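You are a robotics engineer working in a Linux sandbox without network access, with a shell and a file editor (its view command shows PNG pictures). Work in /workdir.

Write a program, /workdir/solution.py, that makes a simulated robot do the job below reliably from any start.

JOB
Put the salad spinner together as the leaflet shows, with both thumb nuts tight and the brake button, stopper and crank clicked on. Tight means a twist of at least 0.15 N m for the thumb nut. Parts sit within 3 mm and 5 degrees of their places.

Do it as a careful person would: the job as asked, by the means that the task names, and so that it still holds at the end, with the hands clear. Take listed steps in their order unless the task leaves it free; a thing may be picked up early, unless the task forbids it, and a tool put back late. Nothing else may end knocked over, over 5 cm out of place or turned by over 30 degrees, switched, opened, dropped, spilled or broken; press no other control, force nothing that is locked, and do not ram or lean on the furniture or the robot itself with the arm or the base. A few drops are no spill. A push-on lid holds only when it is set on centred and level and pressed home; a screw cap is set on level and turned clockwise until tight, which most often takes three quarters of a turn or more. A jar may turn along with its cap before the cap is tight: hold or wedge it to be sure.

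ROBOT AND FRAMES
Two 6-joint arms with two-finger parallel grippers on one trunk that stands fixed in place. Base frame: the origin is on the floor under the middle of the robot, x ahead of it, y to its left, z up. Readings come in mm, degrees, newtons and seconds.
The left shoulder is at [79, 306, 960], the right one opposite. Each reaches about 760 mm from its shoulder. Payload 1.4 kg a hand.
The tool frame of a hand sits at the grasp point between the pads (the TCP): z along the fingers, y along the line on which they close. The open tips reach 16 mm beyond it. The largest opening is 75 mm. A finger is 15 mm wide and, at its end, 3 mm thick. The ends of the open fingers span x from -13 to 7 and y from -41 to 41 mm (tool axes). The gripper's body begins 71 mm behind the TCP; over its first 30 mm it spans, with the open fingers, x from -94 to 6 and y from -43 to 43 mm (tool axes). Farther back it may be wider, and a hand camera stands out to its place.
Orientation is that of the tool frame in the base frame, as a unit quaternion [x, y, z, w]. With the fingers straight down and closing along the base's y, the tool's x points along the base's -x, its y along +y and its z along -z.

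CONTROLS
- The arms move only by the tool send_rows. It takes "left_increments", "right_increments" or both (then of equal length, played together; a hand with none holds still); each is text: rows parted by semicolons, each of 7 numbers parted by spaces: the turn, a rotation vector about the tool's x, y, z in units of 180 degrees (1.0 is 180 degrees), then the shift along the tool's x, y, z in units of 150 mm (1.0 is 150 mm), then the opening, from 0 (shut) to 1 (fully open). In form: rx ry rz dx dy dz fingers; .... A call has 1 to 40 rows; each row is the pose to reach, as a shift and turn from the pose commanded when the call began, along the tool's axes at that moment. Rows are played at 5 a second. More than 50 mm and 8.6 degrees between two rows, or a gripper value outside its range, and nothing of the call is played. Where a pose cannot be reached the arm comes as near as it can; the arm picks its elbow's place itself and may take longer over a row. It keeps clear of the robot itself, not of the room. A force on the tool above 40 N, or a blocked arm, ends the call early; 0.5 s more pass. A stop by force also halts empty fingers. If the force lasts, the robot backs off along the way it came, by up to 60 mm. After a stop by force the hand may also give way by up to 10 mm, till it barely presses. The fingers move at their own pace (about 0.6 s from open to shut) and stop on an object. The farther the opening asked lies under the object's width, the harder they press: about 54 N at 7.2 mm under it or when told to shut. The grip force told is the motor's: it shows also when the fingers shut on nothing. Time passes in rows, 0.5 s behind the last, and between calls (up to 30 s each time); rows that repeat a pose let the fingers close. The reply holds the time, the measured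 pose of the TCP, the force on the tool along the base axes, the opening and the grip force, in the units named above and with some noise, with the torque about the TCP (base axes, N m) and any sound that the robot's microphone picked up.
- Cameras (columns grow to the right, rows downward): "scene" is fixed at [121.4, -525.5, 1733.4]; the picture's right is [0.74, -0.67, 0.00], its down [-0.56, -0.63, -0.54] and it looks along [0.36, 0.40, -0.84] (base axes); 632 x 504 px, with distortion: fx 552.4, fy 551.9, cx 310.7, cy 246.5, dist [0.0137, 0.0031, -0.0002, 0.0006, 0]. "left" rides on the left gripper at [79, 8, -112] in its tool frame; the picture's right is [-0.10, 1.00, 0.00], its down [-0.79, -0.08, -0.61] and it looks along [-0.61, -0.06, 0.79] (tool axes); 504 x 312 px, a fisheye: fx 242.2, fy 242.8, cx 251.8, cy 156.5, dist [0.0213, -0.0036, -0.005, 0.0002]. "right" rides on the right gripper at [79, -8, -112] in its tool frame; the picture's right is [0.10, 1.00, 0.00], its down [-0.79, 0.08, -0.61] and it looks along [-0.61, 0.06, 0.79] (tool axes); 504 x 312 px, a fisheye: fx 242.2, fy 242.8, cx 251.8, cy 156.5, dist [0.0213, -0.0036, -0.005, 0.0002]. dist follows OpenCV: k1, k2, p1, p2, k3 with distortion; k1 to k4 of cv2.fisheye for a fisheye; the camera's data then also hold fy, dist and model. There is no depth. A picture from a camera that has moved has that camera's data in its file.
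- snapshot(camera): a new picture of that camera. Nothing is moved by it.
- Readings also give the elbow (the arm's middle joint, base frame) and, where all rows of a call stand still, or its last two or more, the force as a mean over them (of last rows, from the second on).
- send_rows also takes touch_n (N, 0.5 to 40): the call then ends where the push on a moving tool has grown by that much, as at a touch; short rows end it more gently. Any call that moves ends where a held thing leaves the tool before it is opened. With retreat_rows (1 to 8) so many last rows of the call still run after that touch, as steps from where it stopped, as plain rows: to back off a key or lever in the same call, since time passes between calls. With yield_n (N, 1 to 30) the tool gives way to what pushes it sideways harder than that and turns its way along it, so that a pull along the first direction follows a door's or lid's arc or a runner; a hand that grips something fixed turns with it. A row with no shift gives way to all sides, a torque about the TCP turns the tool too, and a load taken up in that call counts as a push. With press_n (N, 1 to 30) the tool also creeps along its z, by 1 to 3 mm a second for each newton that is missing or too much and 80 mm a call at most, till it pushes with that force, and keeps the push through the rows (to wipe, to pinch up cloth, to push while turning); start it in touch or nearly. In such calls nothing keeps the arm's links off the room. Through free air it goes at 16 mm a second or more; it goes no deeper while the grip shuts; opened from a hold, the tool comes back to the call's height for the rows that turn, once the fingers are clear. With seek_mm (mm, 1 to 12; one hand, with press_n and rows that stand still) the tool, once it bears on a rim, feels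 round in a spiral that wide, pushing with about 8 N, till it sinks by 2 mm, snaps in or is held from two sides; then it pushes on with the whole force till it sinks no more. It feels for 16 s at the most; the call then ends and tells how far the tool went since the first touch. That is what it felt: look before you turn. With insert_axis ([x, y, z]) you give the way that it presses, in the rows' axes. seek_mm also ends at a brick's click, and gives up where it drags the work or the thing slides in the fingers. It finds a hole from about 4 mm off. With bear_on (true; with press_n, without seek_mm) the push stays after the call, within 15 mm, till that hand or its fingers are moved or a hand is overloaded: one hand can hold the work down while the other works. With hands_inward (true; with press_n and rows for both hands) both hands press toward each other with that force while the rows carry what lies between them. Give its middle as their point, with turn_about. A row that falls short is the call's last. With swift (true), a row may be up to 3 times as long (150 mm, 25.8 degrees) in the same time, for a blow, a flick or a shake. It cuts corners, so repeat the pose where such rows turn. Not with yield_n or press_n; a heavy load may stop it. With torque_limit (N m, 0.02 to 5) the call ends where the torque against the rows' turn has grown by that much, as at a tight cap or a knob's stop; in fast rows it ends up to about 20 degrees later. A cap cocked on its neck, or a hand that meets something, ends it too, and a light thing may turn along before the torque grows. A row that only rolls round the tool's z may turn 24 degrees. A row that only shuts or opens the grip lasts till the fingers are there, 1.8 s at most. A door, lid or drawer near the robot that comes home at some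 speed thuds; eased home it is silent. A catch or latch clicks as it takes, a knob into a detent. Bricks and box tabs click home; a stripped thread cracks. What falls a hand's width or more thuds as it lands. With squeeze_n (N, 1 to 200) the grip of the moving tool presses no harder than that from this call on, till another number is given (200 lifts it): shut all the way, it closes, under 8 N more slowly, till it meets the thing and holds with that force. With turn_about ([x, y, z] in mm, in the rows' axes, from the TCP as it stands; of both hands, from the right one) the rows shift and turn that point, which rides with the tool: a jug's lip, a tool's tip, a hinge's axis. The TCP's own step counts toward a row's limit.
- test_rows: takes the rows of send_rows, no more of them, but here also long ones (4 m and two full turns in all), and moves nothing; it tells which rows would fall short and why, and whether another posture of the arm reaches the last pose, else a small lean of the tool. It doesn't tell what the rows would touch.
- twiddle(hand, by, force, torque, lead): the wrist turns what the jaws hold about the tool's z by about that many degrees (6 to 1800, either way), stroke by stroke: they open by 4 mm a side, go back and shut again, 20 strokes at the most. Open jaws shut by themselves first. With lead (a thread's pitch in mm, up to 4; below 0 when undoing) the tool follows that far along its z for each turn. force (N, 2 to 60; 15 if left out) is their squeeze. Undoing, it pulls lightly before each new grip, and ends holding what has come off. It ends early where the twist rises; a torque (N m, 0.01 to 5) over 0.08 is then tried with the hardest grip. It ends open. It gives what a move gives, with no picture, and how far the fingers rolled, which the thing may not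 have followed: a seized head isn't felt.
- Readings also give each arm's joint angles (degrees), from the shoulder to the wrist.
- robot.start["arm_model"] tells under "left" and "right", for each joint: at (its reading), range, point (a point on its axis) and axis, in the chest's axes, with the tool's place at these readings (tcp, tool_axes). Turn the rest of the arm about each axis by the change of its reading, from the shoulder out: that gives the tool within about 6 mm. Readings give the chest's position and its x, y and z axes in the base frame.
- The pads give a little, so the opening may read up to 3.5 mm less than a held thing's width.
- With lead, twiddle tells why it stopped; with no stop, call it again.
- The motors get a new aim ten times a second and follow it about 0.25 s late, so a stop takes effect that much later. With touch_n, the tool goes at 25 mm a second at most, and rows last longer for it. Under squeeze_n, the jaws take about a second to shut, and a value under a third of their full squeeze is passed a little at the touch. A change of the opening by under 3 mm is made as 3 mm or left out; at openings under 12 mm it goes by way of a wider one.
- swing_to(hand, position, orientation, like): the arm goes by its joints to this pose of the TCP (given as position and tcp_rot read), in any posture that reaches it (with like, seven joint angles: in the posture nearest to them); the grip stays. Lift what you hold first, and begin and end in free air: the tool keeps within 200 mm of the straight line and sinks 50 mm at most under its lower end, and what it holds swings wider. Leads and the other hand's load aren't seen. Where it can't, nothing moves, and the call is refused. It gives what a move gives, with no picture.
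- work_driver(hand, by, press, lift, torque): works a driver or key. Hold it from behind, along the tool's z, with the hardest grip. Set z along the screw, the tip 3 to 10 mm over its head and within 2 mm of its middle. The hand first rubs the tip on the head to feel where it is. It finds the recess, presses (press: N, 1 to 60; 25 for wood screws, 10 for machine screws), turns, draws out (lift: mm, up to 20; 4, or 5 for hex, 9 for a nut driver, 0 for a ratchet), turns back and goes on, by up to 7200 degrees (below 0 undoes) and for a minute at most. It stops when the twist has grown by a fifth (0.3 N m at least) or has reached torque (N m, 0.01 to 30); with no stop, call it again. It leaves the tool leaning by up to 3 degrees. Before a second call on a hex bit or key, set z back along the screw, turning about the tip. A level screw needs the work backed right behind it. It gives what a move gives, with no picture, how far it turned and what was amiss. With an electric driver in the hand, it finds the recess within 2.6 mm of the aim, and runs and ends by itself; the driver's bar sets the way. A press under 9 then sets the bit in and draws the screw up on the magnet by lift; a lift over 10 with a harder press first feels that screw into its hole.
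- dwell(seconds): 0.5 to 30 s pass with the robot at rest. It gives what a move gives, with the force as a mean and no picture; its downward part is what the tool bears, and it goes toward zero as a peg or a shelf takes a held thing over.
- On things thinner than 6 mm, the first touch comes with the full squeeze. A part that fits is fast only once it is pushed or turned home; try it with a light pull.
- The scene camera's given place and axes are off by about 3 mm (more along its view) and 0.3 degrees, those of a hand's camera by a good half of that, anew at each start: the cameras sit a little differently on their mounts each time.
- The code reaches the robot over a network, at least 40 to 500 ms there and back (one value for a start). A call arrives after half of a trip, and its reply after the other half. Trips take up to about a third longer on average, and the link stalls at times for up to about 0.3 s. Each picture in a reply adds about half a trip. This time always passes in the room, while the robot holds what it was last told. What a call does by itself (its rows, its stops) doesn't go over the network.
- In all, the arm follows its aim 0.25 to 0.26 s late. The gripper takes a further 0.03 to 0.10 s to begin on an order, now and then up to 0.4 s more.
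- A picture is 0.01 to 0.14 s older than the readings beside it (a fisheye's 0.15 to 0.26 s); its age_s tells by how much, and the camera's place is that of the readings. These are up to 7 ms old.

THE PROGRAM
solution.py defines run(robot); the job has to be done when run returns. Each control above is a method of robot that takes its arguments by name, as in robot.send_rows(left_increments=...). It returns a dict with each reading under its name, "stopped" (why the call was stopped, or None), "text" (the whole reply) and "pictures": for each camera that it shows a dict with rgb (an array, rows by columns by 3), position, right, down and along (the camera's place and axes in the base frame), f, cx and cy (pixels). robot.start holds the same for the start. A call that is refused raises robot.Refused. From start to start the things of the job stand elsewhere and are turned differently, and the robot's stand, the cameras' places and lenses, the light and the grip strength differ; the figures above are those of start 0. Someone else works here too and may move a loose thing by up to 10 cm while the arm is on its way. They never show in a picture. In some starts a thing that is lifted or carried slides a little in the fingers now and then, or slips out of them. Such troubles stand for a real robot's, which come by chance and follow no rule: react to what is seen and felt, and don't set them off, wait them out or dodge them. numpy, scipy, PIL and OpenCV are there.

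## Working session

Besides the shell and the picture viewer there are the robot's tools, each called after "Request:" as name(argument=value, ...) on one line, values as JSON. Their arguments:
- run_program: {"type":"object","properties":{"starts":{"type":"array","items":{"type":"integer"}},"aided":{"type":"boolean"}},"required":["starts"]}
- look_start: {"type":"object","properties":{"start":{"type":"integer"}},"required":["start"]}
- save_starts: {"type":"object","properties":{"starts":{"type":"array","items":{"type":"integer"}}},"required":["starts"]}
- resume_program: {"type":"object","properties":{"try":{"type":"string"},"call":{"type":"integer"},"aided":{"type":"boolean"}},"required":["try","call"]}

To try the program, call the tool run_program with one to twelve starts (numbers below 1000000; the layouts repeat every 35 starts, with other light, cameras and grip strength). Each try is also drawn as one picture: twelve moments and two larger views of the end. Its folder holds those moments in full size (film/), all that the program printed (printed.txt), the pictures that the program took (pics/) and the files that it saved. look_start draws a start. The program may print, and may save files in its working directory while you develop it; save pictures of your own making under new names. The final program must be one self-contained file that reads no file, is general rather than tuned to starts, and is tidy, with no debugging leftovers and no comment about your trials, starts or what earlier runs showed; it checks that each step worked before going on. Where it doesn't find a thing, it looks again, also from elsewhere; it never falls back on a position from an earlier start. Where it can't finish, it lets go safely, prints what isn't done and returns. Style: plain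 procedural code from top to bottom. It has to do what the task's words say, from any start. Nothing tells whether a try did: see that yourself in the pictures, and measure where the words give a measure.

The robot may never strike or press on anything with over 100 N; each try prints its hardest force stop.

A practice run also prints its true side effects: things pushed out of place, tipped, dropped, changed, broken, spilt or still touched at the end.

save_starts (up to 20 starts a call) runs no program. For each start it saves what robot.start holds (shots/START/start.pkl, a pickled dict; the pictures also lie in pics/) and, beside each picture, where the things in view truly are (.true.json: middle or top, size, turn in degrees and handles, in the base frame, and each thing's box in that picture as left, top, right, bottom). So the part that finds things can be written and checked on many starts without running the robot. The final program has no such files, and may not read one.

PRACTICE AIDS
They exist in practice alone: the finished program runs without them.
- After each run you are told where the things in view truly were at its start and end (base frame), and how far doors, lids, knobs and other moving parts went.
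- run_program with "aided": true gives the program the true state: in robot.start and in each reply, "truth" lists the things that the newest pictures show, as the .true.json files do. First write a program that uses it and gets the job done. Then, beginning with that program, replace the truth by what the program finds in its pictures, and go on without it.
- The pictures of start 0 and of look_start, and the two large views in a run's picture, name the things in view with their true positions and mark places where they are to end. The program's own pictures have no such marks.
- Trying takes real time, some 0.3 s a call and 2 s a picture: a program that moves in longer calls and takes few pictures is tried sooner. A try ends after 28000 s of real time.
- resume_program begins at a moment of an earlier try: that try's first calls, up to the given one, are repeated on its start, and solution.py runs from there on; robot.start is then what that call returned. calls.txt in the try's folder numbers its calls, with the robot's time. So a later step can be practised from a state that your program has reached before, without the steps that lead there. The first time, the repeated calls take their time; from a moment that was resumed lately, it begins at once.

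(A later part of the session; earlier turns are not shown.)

View /tmp/b.png

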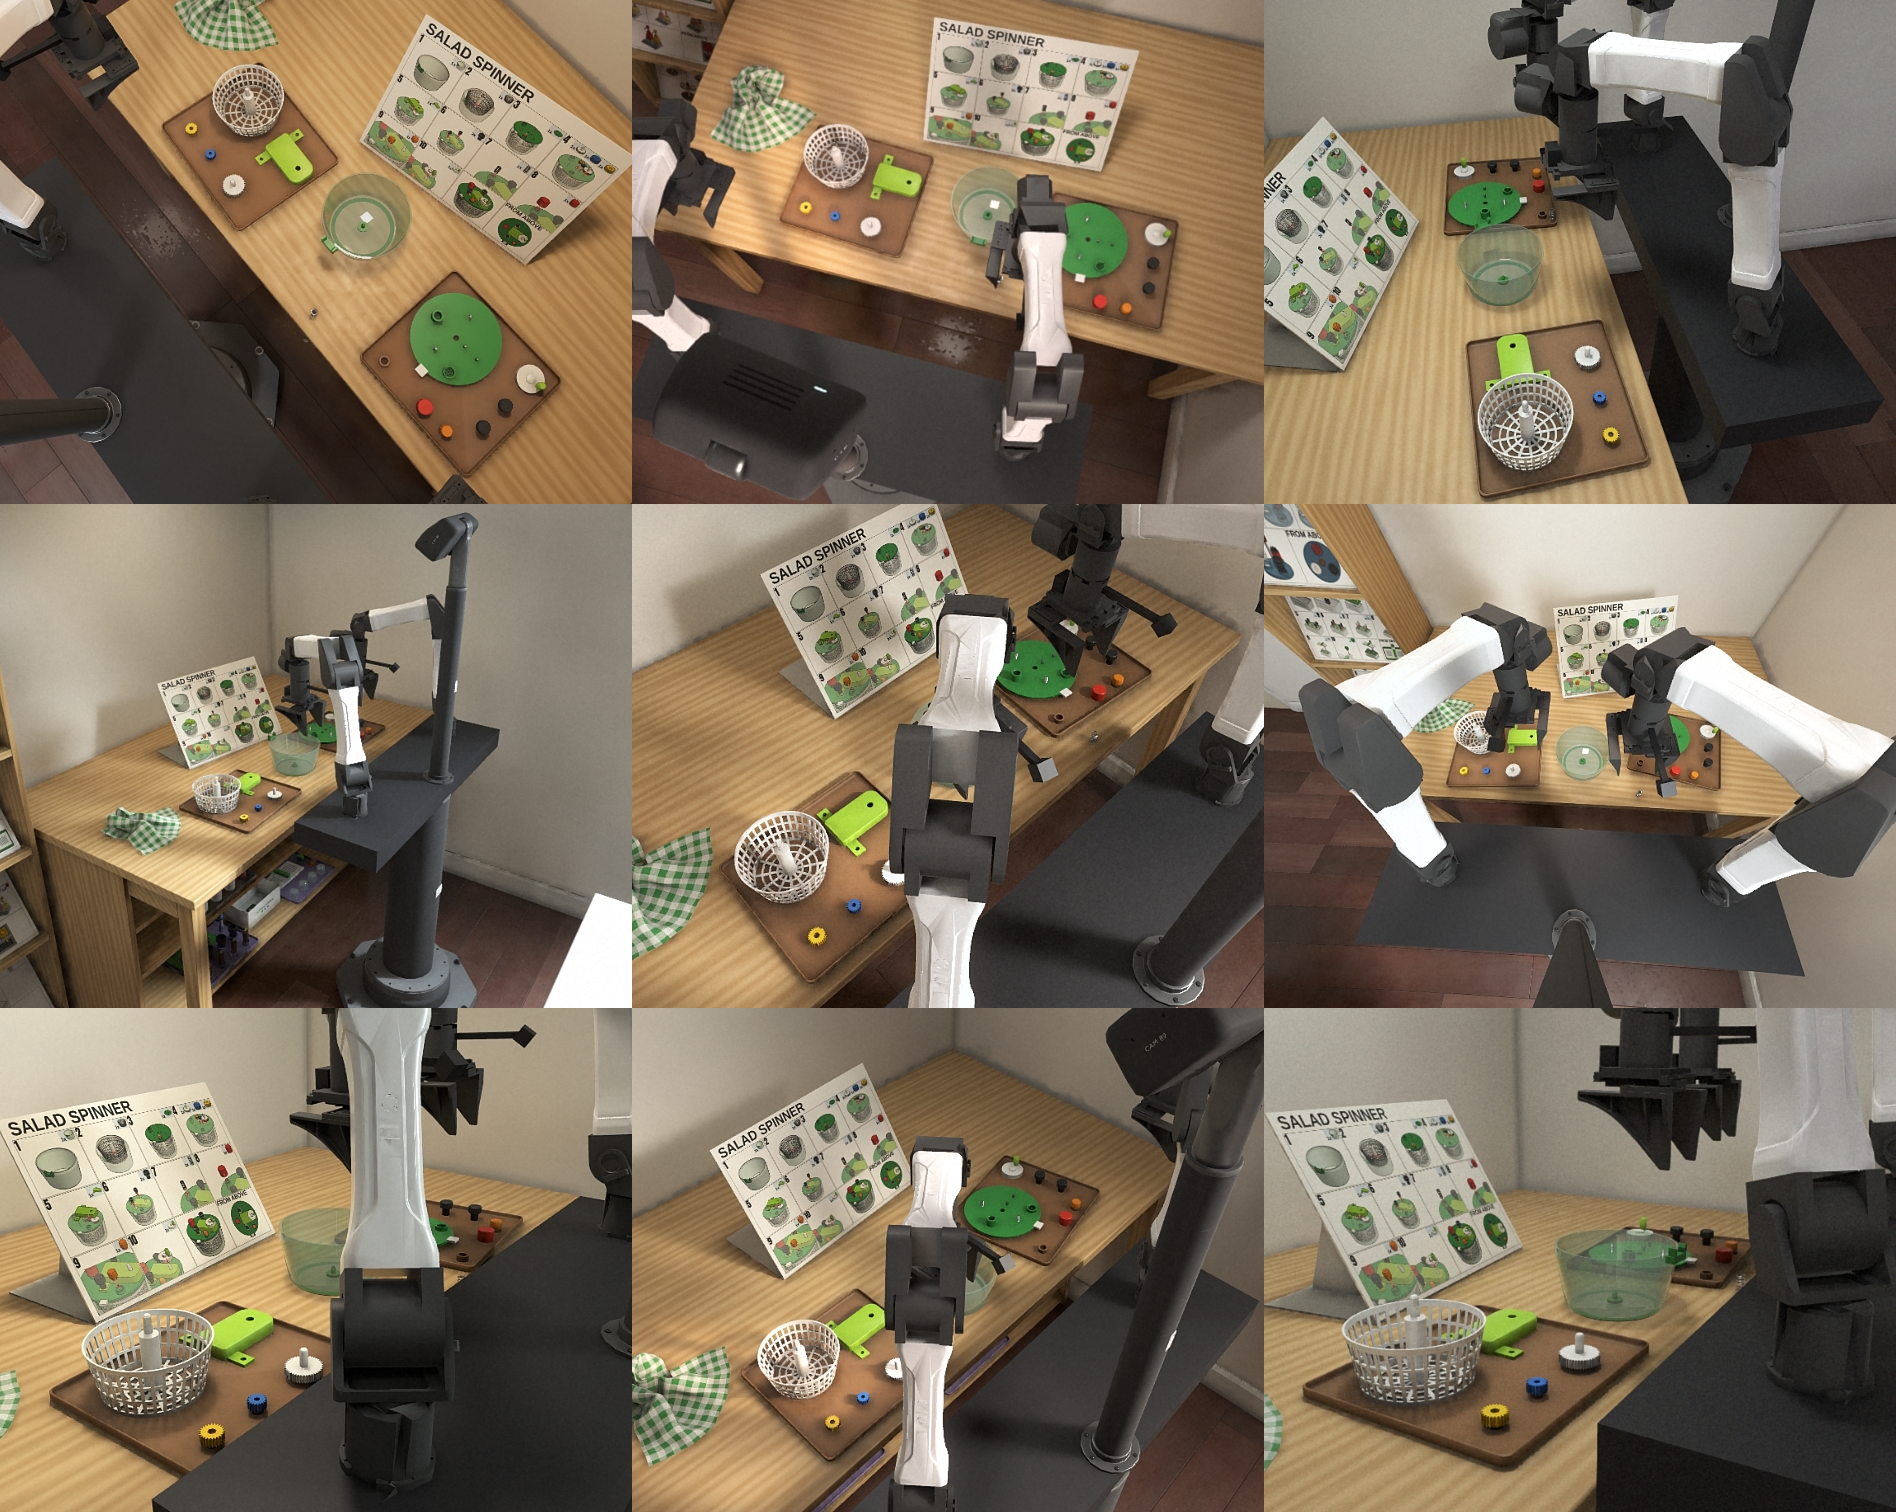

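View /workdir/runs/003_start4/pics/000_scene.png

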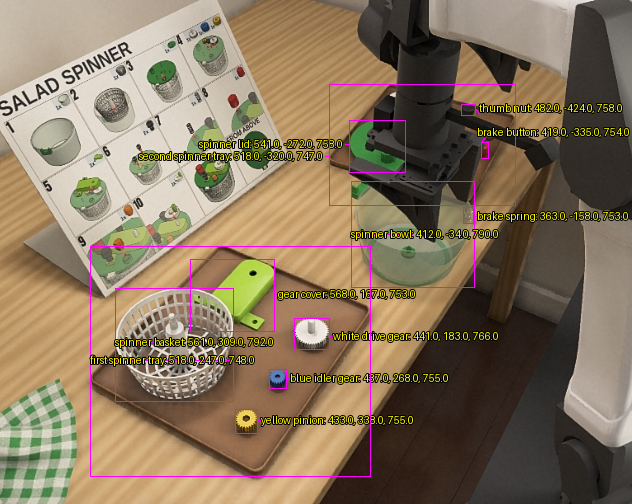

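```bash
cd /workdir; ls -R runs | head; python3 -c "
from PIL import Image
W=Image.new('RGB',(1900,1500))
W.paste(Image.open('shots/26/pics/000_scene.png').crop((0,60,290,320)).resize((1160,1040),Image.LANCZOS),(0,0))
W.paste(Image.open('shots/33/pics/000_scene.png').crop((20,190,460,440)).resize((880,500),Image.LANCZOS),(0,1040))
W.paste(Image.open('shots/7/pics/000_scene.png').crop((350,260,570,480)).resize((740,740),Image.LANCZOS),(1160,0))
W.paste(Image.open('shots/2/pics/000_scene.png').crop((220,200,440,330)).resize((1000,590),Image.LANCZOS),(900,900))
W.save('/tmp/b.png')
"
```

```text
runs:
003_start4

runs/003_start4:
pics

runs/003_start4/pics:
000_left.json
000_left.png
000_right.json
```

View /tmp/b.png

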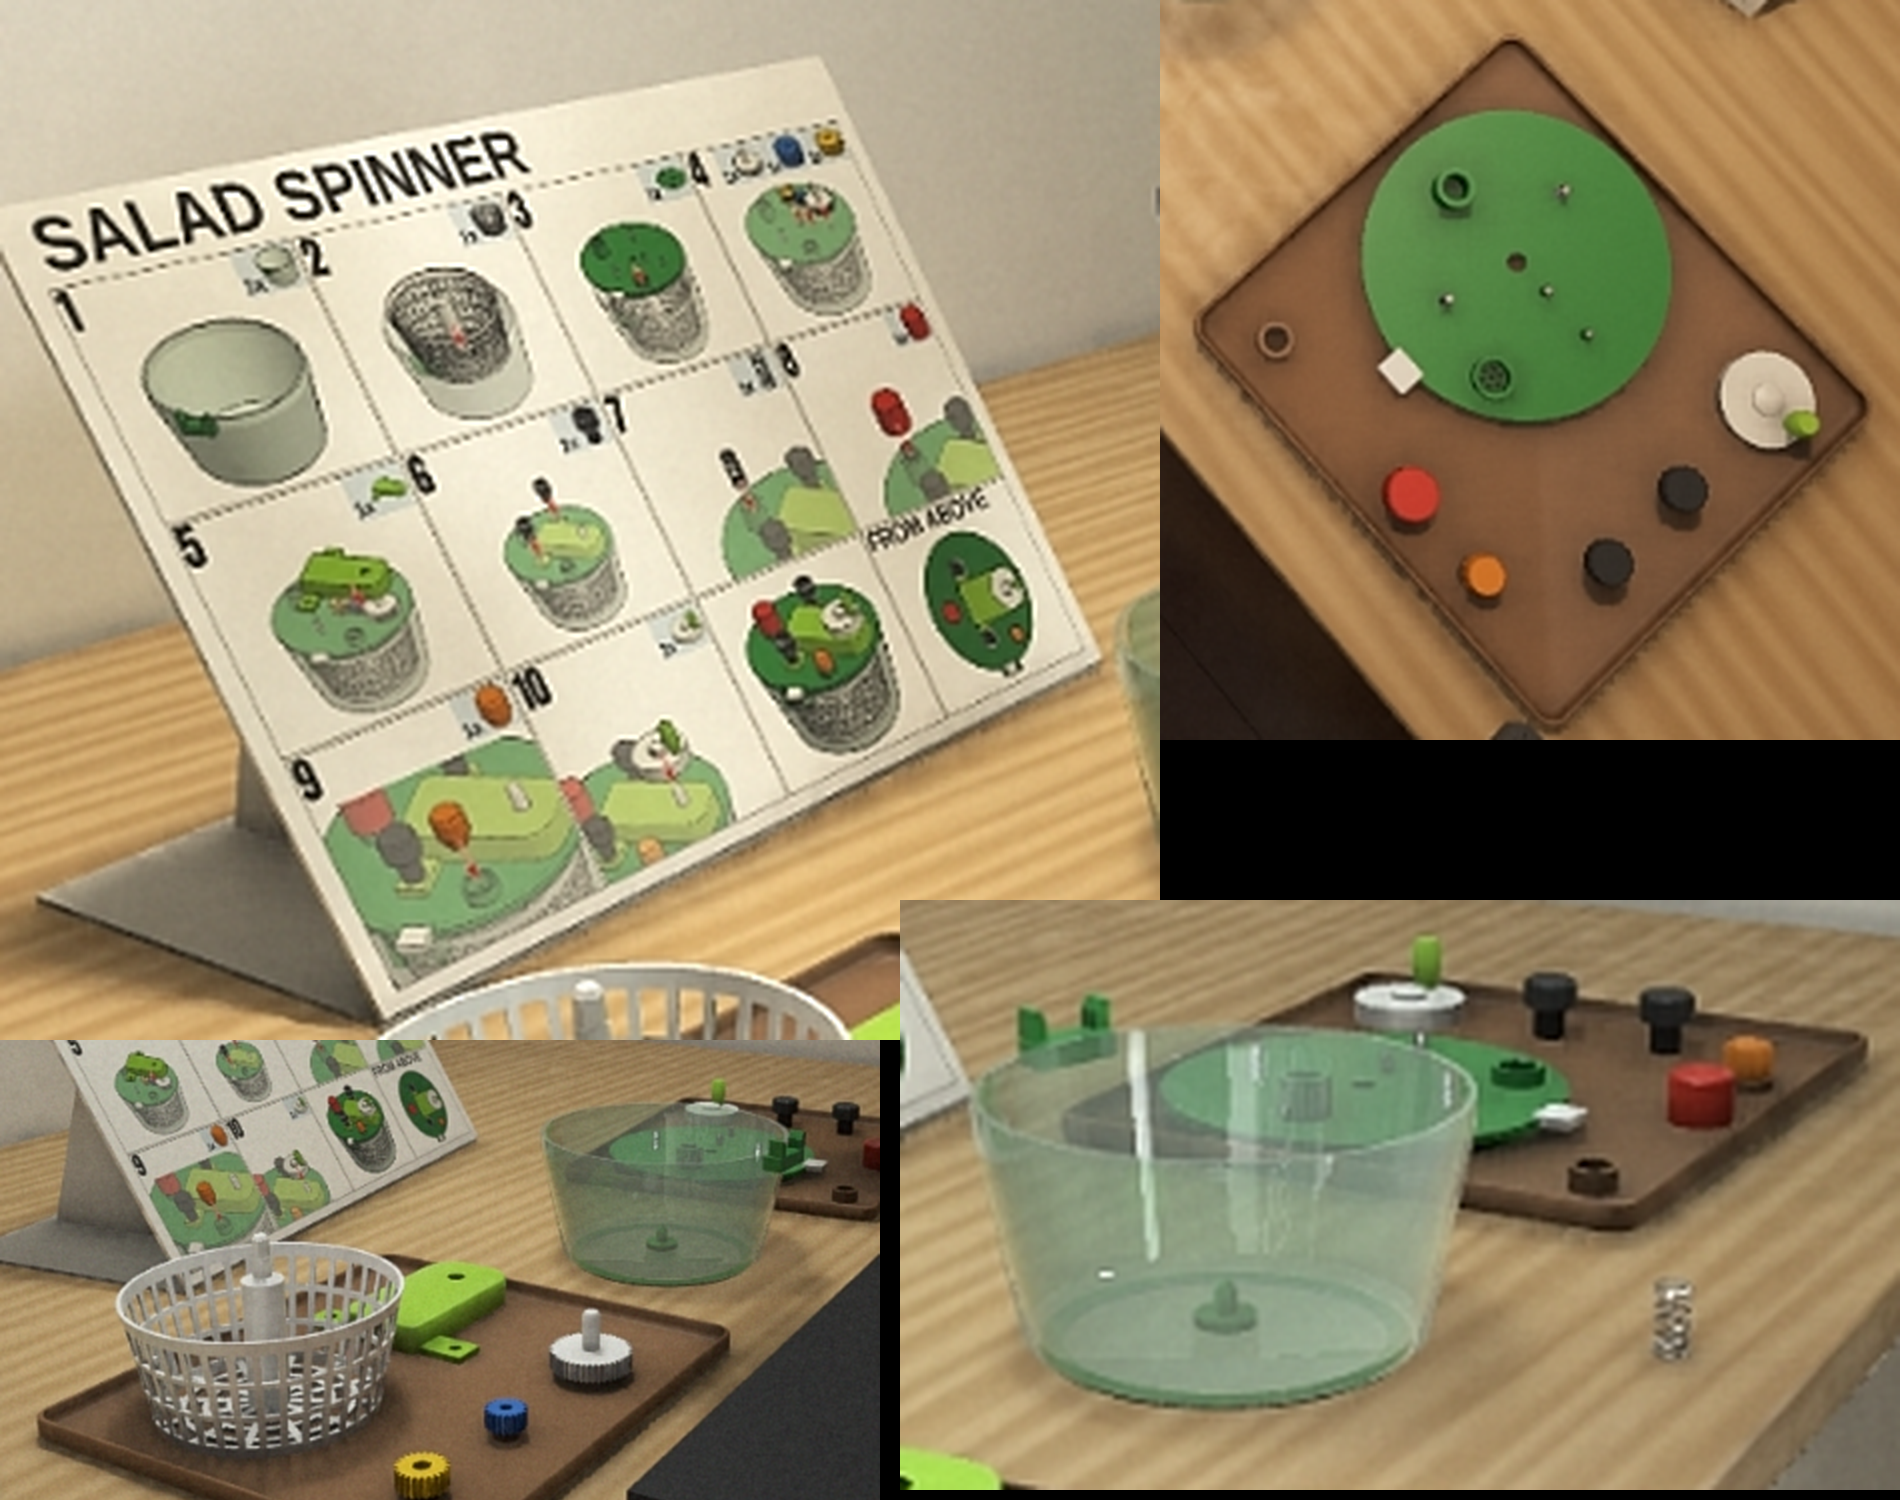

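```bash
mkdir -p /workdir/dev; cd /workdir; cat > solution.py <<'E'
import numpy as np, pickle, time
from scipy.spatial.transform import Rotation as Rot

def ori(az, tilt, roll=0):
    # az: heading of the hand (deg), tilt: fingers lean forward
    R0=np.diag([-1.,1,-1])
    return Rot.from_euler('z',az,degrees=True).as_matrix()@Rot.from_euler('y',-tilt,degrees=True).as_matrix()@R0

def run(robot):
    log=[robot.start]
    print([a for a in dir(robot) if not a.startswith('_')])
    print(robot.start.get('truth'))
    def call(n,**k):
        t=time.time()
        try: r=getattr(robot,n)(**k)
        except robot.Refused as e:
            print('REFUSED',n,k,e); return None
        print('>>',n,k,'real %.1f'%(time.time()-t)); print(r['text']); print({a:b for a,b in r.items() if a not in('text','pictures','truth') and not a.startswith(('left','right','chest'))}, list(r.get('pictures',{})))
        r['call']=(n,k); log.append(r); return r
    def sw(h,p,az,tilt):
        return call('swing_to',hand=h,position=[float(x) for x in p],orientation=[float(x) for x in Rot.from_matrix(ori(az,tilt)).as_quat()])
    sw('left',[300,350,950],0,0); call('snapshot',camera='left')
    sw('right',[330,-280,900],0,0); call('snapshot',camera='right')
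    call('test_rows',right_increments='0 0 0 -0.2 0 0 1; 0 0 0 -2 0 0 1')
    call('send_rows',right_increments='0 0 0 -0.2 0 0 1; 0 0 0 -0.4 0 0.1 1')
    call('dwell',seconds=1)
    sw('right',[430,-280,830],0,0); call('snapshot',camera='right')
    sw('right',[400,-400,830],0,0); call('snapshot',camera='right')
    sw('right',[480,-420,830],0,10); call('snapshot',camera='right')
    sw('right',[350,-60,900],30,0); call('snapshot',camera='right')
    sw('right',[300,-300,950],0,0)
    sw('left',[420,340,890],0,0); call('snapshot',camera='left')
    sw('left',[320,330,810],0,0); call('snapshot',camera='left')
    sw('left',[320,220,810],0,0); call('snapshot',camera='left')
    sw('left',[420,200,830],0,0); call('snapshot',camera='left')
    call('snapshot',camera='scene')
    pickle.dump(log,open('log.pkl','wb'))
E
```

```text
(no output)
```

Request:
run_program(starts=[17], aided=true)

```text
start 17: the program ran to its end; ended at 16 s after 25 calls; force stops 0; side effects: none; picture: runs/004_start17/film.png
truly, at the start (base frame, mm): spinner bowl middle [371.0, -36.0, 790.0], turned -17.0 degrees; spinner basket middle [446.0, 345.0, 792.0], turned -90.0 degrees; spinner lid middle [464.0, -277.0, 758.0], turned -88.0 degrees; yellow pinion middle [320.0, 380.0, 755.0], turned -90.0 degrees; blue idler gear middle [320.0, 310.0, 755.0], turned -90.0 degrees; white drive gear middle [320.0, 225.0, 766.0], turned -90.0 degrees; gear cover middle [446.0, 203.0, 753.0], turned -90.0 degrees; brake spring middle [278.0, -183.0, 753.0], turned -123.0 degrees; thumb nut middle [453.0, -423.0, 758.0], turned -88.0 degrees; thumb nut middle [395.0, -425.0, 758.0], turned -88.0 degrees; crank wheel middle [526.0, -421.0, 761.0], turned -88.0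 degrees; brake button middle [338.0, -332.0, 754.0], turned -88.0 degrees; rinse stopper middle [340.0, -389.0, 754.0], turned -88.0 degrees; second spinner tray middle [438.0, -324.0, 747.0], turned -88.0 degrees; first spinner tray middle [400.0, 285.0, 748.0], turned -90.0 degrees
truly, at the end (base frame, mm): spinner bowl middle [371.0, -36.0, 790.0], turned -17.0 degrees; spinner basket middle [446.0, 345.0, 792.0], turned -90.0 degrees; spinner lid middle [464.0, -277.0, 758.0], turned -88.0 degrees; yellow pinion middle [320.0, 380.0, 755.0], turned -90.0 degrees; blue idler gear middle [320.0, 310.0, 755.0], turned -90.0 degrees; white drive gear middle [320.0, 225.0, 766.0], turned -90.0 degrees; gear cover middle [446.0, 203.0, 753.0], turned -90.0 degrees; brake spring middle [278.0, -183.0, 753.0], turned -123.0 degrees; thumb nut middle [453.0, -423.0, 758.0], turned -88.0 degrees; thumb nut middle [395.0, -425.0, 758.0], turned -88.0 degrees; crank wheel middle [526.0, -421.0, 761.0], turned -88.0 degrees; brake button middle [338.0, -332.0, 754.0], turned -88.0 degrees; rinse stopper middle [340.0, -389.0, 754.0], turned -88.0 degrees; first spinner tray middle [400.0, 285.0, 748.0], turned -90.0 degrees; second spinner tray middle [438.0, -324.0, 747.0], turned -88.0 degrees; salad spinner leaflet middle [716.0, -17.0, 873.0], turned -99.0 degrees
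1.0, 0.0, 122.5, 39.8, 89.8, -6.4]
left_elbow: [174.0, 311.9, 1206.2]
right_position: [302.7, -301.1, 950.6]
right_tcp_rot: [0.004, 1.0, -0.003, 0.002]
right_force: [1.0, 0.3, 0.3]
right_ft_torque: [-0.03, 0.01, -0.02]
right_finger_gap: 75.0
right_grip_force: 0.1
right_joint angles: [0.0, 3.4, 0.0, 107.8, 68.6, 90.4, 0.4]
right_elbow: [96.0, -299.9, 1224.0]
chest position: [-0.0, -0.1, 959.9]
chest axes: [[1.0, 0.0, 0.0], [0.0, 1.0, 0.0], [0.0, 0.0, 1.0]]
{'stopped': None, 'time': 13.3} []
>> snapshot {'camera': 'left'} real 0.7
taken
{'stopped': None, 'taken': ''} ['left']
>> swing_to {'hand': 'left', 'position': [320.0, 220.0, 810.0], 'orientation': [0.0, 1.0, 0.0, 0.0]} real 0.4
time: 14.4
left_position: [313.8, 222.4, 808.0]
left_tcp_rot: [0.021, 1.0, 0.001, -0.006]
left_force: [-0.5, -0.4, -0.1]
left_ft_torque: [-0.03, 0.01, -0.02]
left_finger_gap: 75.0
left_grip_force: 0.0
left_joint angles: [14.9, 21.1, 0.0, 121.6, 38.0, 89.9, 12.5]
left_elbow: [171.1, 269.9, 1206.1]
right_position: [302.6, -301.2, 950.6]
right_tcp_rot: [0.004, 1.0, -0.003, 0.002]
right_force: [1.9, 0.2, 0.9]
right_ft_torque: [0.0, 0.0, 0.02]
right_finger_gap: 75.0
right_grip_force: 0.0
right_joint angles: [-0.1, 3.4, 0.0, 107.8, 68.6, 90.4, 0.4]
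right_elbow: [96.0, -299.9, 1224.0]
chest position: [-0.0, -0.1, 959.9]
chest axes: [[1.0, 0.0, 0.0], [0.0, 1.0, 0.0], [0.0, 0.0, 1.0]]
{'stopped': None, 'time': 14.4} []
>> snapshot {'camera': 'left'} real 0.8
taken
{'stopped': None, 'taken': ''} ['left']
>> swing_to {'hand': 'left', 'position': [420.0, 200.0, 830.0], 'orientation': [0.0, 1.0, 0.0, 0.0]} real 0.5
time: 15.7
left_position: [426.0, 195.3, 834.0]
left_tcp_rot: [0.005, 1.0, -0.006, 0.023]
left_force: [-1.6, 0.9, 0.0]
left_ft_torque: [-0.05, -0.02, -0.01]
left_finger_gap: 75.0
left_grip_force: 0.0
left_joint angles: [14.3, 36.8, 0.0, 89.1, 51.4, 89.9, 13.8]
left_elbow: [232.8, 255.9, 1171.1]
right_position: [302.5, -301.2, 950.6]
right_tcp_rot: [0.004, 1.0, -0.003, 0.002]
right_force: [2.7, 0.0, 0.2]
right_ft_torque: [0.0, -0.01, 0.02]
right_finger_gap: 75.0
right_grip_force: 0.0
right_joint angles: [0.0, 3.4, 0.0, 107.8, 68.6, 90.4, 0.4]
right_elbow: [96.0, -299.9, 1224.0]
chest position: [-0.0, -0.1, 959.9]
chest axes: [[1.0, 0.0, 0.0], [0.0, 1.0, 0.0], [0.0, 0.0, 1.0]]
{'stopped': None, 'time': 15.7} []
>> snapshot {'camera': 'left'} real 0.8
taken
{'stopped': None, 'taken': ''} ['left']
>> snapshot {'camera': 'scene'} real 0.8
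taken
{'stopped': None, 'taken': ''} ['scene']
```

```bash
cd /workdir/runs/004_start17; ls . pics; cat calls.txt | cut -c1-200; grep -v -E "^(chest|left_elbow|right_elbow|left_grip|right_grip|left_fing|right_fing)" printed.txt | cut -c1-900 | head -90
```

```text
.:
calls.txt
film
film.png
log.pkl
pics
printed.txt
solution.py

pics:
000_left.json
000_left.png
000_right.json
000_right.png
000_scene.json
000_scene.png
002_left.json
002_left.png
004_right.json
004_right.png
010_right.json
010_right.png
012_right.json
012_right.png
014_right.json
014_right.png
016_right.json
016_right.png
020_left.json
020_left.png
022_left.json
022_left.png
024_left.json
024_left.png
026_left.json
026_left.png
027_scene.json
027_scene.png
1 1.4 s swing_to
2 1.4 s snapshot
3 2.5 s swing_to
4 2.5 s snapshot
5 2.6 s test_rows
6 3.6 s send_rows
7 5.2 s dwell
8 6.1 s swing_to
9 6.1 s snapshot
10 7.2 s swing_to
11 7.2 s snapshot
12 8.2 s swing_to
13 8.2 s snapshot
14 9.7 s swing_to
15 9.7 s snapshot
16 10.9 s swing_to
17 12.0 s swing_to
18 12.1 s snapshot
19 13.3 s swing_to
20 13.4 s snapshot
21 14.4 s swing_to
22 14.5 s snapshot
23 15.7 s swing_to
24 15.7 s snapshot
25 15.8 s snapshot
['Refused', 'start']
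[{'name': 'spinner bowl', 'centre': [371.0, -36.0, 790.0], 'size': [172.0, 184.0, 101.0], 'yaw': -17.0, 'tilt': 0, 'foot_top_z': [740.0, 841.0]}, {'name': 'spinner basket', 'centre': [446.0, 345.0, 792.0], 'size': [144.0, 140.0, 95.0], 'yaw': -90.0, 'tilt': 0, 'foot_top_z': [744.0, 839.0]}, {'name': 'spinner lid', 'centre': [464.0, -277.0, 758.0], 'size': [175.0, 188.0, 28.0], 'yaw': -88.0, 'tilt': 0, 'foot_top_z': [744.0, 772.0]}, {'name': 'yellow pinion', 'centre': [320.0, 380.0, 755.0], 'size': [20.0, 23.0, 10.0], 'yaw': -90.0, 'tilt': 0, 'foot_top_z': [750.0, 760.0]}, {'name': 'blue idler gear', 'centre': [320.0, 310.0, 755.0], 'size': [19.0, 19.0, 10.0], 'yaw': -90.0, 'tilt': 0, 'foot_top_z': [750.0, 760.0]}, {'name': 'white drive gear', 'centre': [320.0, 225.0, 766.0], 'size': [43.0, 43.0, 32.0], 'yaw': -90.0, 'tilt': 0, 'foot_top_z': [750.0, 782.0]}, {'name': 'gear cover', 'centre
>> swing_to {'hand': 'left', 'position': [300.0, 350.0, 950.0], 'orientation': [0.0, 1.0, 0.0, 0.0]} real 0.6
time: 1.4
left_position: [299.5, 347.7, 949.2]
left_tcp_rot: [-0.02, 1.0, -0.003, -0.01]
left_force: [1.2, 0.7, 1.1]
left_ft_torque: [-0.03, 0.03, 0.01]
left_joint angles: [-10.0, 4.9, 0.0, 106.7, 69.5, 89.8, -7.7]
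right_position: [295.3, -154.8, 977.7]
right_tcp_rot: [-0.003, 1.0, 0.006, -0.002]
right_force: [0.8, 0.0, 0.0]
right_ft_torque: [-0.04, -0.01, 0.04]
right_joint angles: [27.1, 9.2, 0.0, 95.2, 75.5, 89.3, 26.7]
{'stopped': None, 'time': 1.4} []
>> snapshot {'camera': 'left'} real 0.8
taken
{'stopped': None, 'taken': ''} ['left']
>> swing_to {'hand': 'right', 'position': [330.0, -280.0, 900.0], 'orientation': [0.0, 1.0, 0.0, 0.0]} real 0.4
time: 2.5
left_position: [300.9, 349.7, 949.1]
left_tcp_rot: [-0.004, 1.0, -0.003, -0.006]
left_force: [2.2, 0.5, 0.8]
left_ft_torque: [-0.01, 0.01, 0.04]
left_joint angles: [-10.1, 4.9, 0.0, 106.7, 69.2, 89.8, -9.6]
right_position: [324.9, -278.4, 905.2]
right_tcp_rot: [0.018, 1.0, 0.001, -0.009]
right_force: [0.4, -0.2, 0.3]
right_ft_torque: [0.01, 0.07, 0.0]
right_joint angles: [3.6, 11.5, 0.0, 109.3, 60.2, 89.8, 5.7]
{'stopped': None, 'time': 2.5} []
>> snapshot {'camera': 'right'} real 0.6
taken
{'stopped': None, 'taken': ''} ['right']
>> test_rows {'right_increments': '0 0 0 -0.2 0 0 1; 0 0 0 -2 0 0 1'} real 0.1
right hand would fall short: row 2 (row 2: joint 4 at its end (1 is at the shoulder); short by 115.0 mm and 0.0 degrees; no clear posture reaches the last pose from here; it does with the tool turned by [0.0, -30.0, 0.0] degrees about the base axes)
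{'stopped': None} []
>> send_rows {'right_increments': '0 0 0 -0.2 0 0 1; 0 0 0 -0.4 0 0.1 1'} real 0.3
time: 3.6
left_position: [300.8, 349.8, 949.1]
left_tcp_rot: [-0.004, 1.0, -0.003, -0.006]
left_force: [2.3, 0.3, 0.9]
left_ft_torque: [-0.03, 0.03, 0.02]
left_joint angles: [-10.1, 4.9, 0.0, 106.7, 69.1, 89.8, -9.6]
right_position: [385.7, -278.4, 885.4]
right_tcp_rot: [0.004, 1.0, 0.001, 0.0]
right_force: [-1.3, 0.9, -0.8]
right_ft_torque: [-0.04, 0.07, -0.03]
right_joint angles: [3.2, 24.5, 0.0, 96.5, 59.0, 89.9, 3.7]
right joints allow a turn about the tool's z of: [120.0, -120.0]
{'stopped': None, 'time': 3.6} []
>> dwell {'seconds': 1} real 0.4
time: 5.2
left_position: [300.8, 349.8, 949.0]
left_tcp_rot: [-0.004, 1.0, -0.003, -0.006]
left_force: [1.6, 0.7, 1.3]
left_mean force: [1.92, 0.29, 0.69]
left_ft_torque: [-0.01, 0.0, 0.04]
left_joint angles: [-10.1, 4.9, 0.0, 106.8, 69.1, 89.8, -9.6]
right_position: [386.1, -278.5, 885.4]
right_tcp_rot: [0.004, 1.0, 0.001, 0.001]
right_force: [-1.5, -0.7, -0.4]
right_mean force: [-2.21, 0.19, -0.05]
right_ft_torque: [0.0, -0.01, -0.05]
right_joint angles: [3.2, 24.5, 0.0, 96.4, 59.0, 89.9, 3.7]
{'stopped': None, 'time': 5.2} []
>> swing_to {'hand': 'right', 'position': [430.0, -280.0, 830.0], 'orientation': [0.0, 1.0, 0.0, 0.0]} real 0.5
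time: 6.1
left_position: [300.7, 349.7, 949.0]
left_tcp_rot: [-0.004, 1.0, -0.003, -0.006]
left_force: [1.5, 0.0, 0.1]
left_ft_torque: [0.01, 0.02, 0.03]
left_joint angles: [-10.1, 4.9, 0.0, 106.8, 69.1, 89.8, -9.6]
right_position: [420.1, -277.2, 830.3]
right_tcp_rot: [0.002, 1.0, 0.0, -0.012]
right_force: [-2.2, 0.8, 0.0]
right_ft_torque: [0.01, -0.01, -0.04]
right_joint angles: [3.1, 37.2, 0.0, 90.2, 54.1, 89.9, 3.4]
{'stopped': None, 'time': 6.1} []
>> snapshot {'camera': 'right'} real 0.5
taken
{'stopped': None, 'taken': ''} ['right']
>> swing_to {'hand': 'right', 'position': [400.0, -400.0, 830.0], 'orientation': [0.0, 1.0, 0.0, 0.0]} real 0.4
time: 7.2
left_position: [300.8, 349.7, 949.0]
left_tcp_rot: [-0.004, 1.0, -0.003, -0.006]
left_force: [1.6, -0.2, 0.3]
left_ft_torque: [-0.03, 0.01, 0.02]
left_joint angles: [-10.1, 4.8, 0.0, 106.8, 69.1, 89.8, -9.6]
right_position: [394.9, -402.1, 823.0]
```

```bash
cd /workdir; cat > dev/mont.py <<'E'
import sys,glob
from PIL import Image, ImageDraw
# usage: mont.py out cols scale files...
out,cols,sc=sys.argv[1],int(sys.argv[2]),float(sys.argv[3]); fs=sys.argv[4:]
ims=[Image.open(f).convert('RGB') for f in fs]
w=int(max(i.width for i in ims)*sc);h=int(max(i.height for i in ims)*sc)
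W=Image.new('RGB',(w*cols,h*((len(ims)+cols-1)//cols)))
for k,(i,f) in enumerate(zip(ims,fs)):
    j=i.resize((int(i.width*sc),int(i.height*sc)),Image.BICUBIC); ImageDraw.Draw(j).text((3,3),f.split('/')[-1],fill=(255,255,0))
    W.paste(j,(w*(k%cols),h*(k//cols)))
W.save(out)
E
python3 dev/mont.py /tmp/a.png 2 1.9 $(ls runs/004_start17/pics/*right.png | tail -n +2)
```

```text
(no output)
```

View /tmp/a.png

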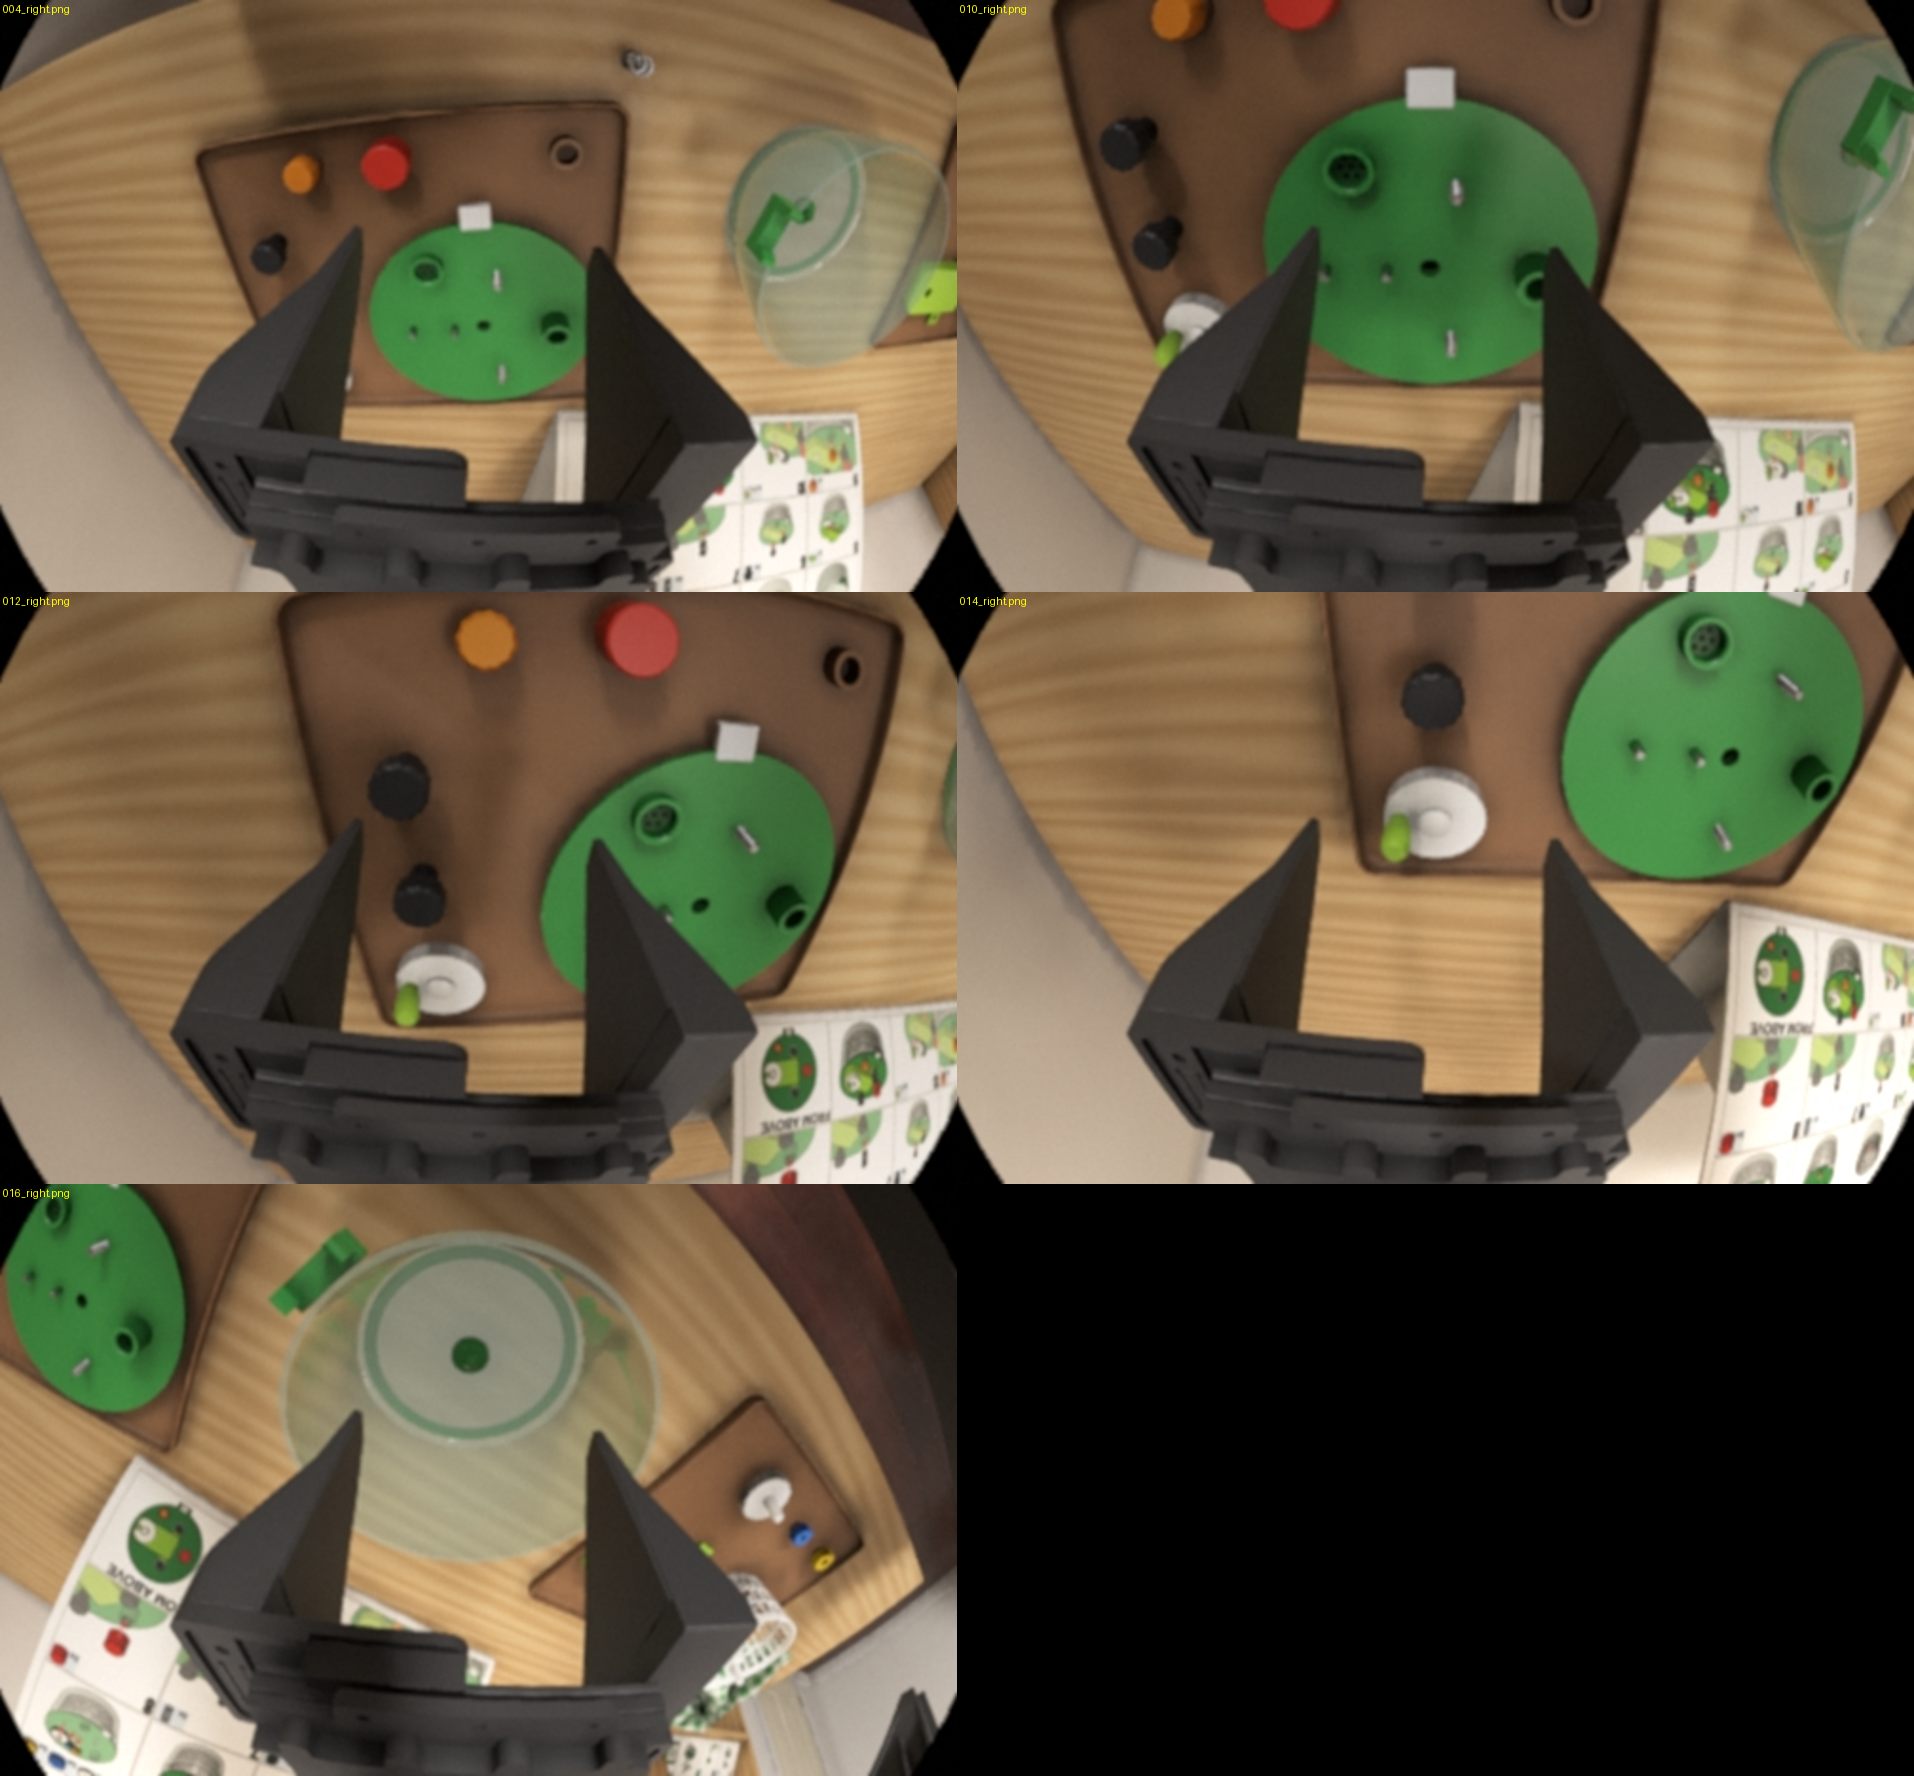

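```bash
cd /workdir; python3 dev/mont.py /tmp/a.png 2 1.9 $(ls runs/004_start17/pics/*left.png | tail -n +2) runs/004_start17/pics/027_scene.png
```

```text
(no output)
```

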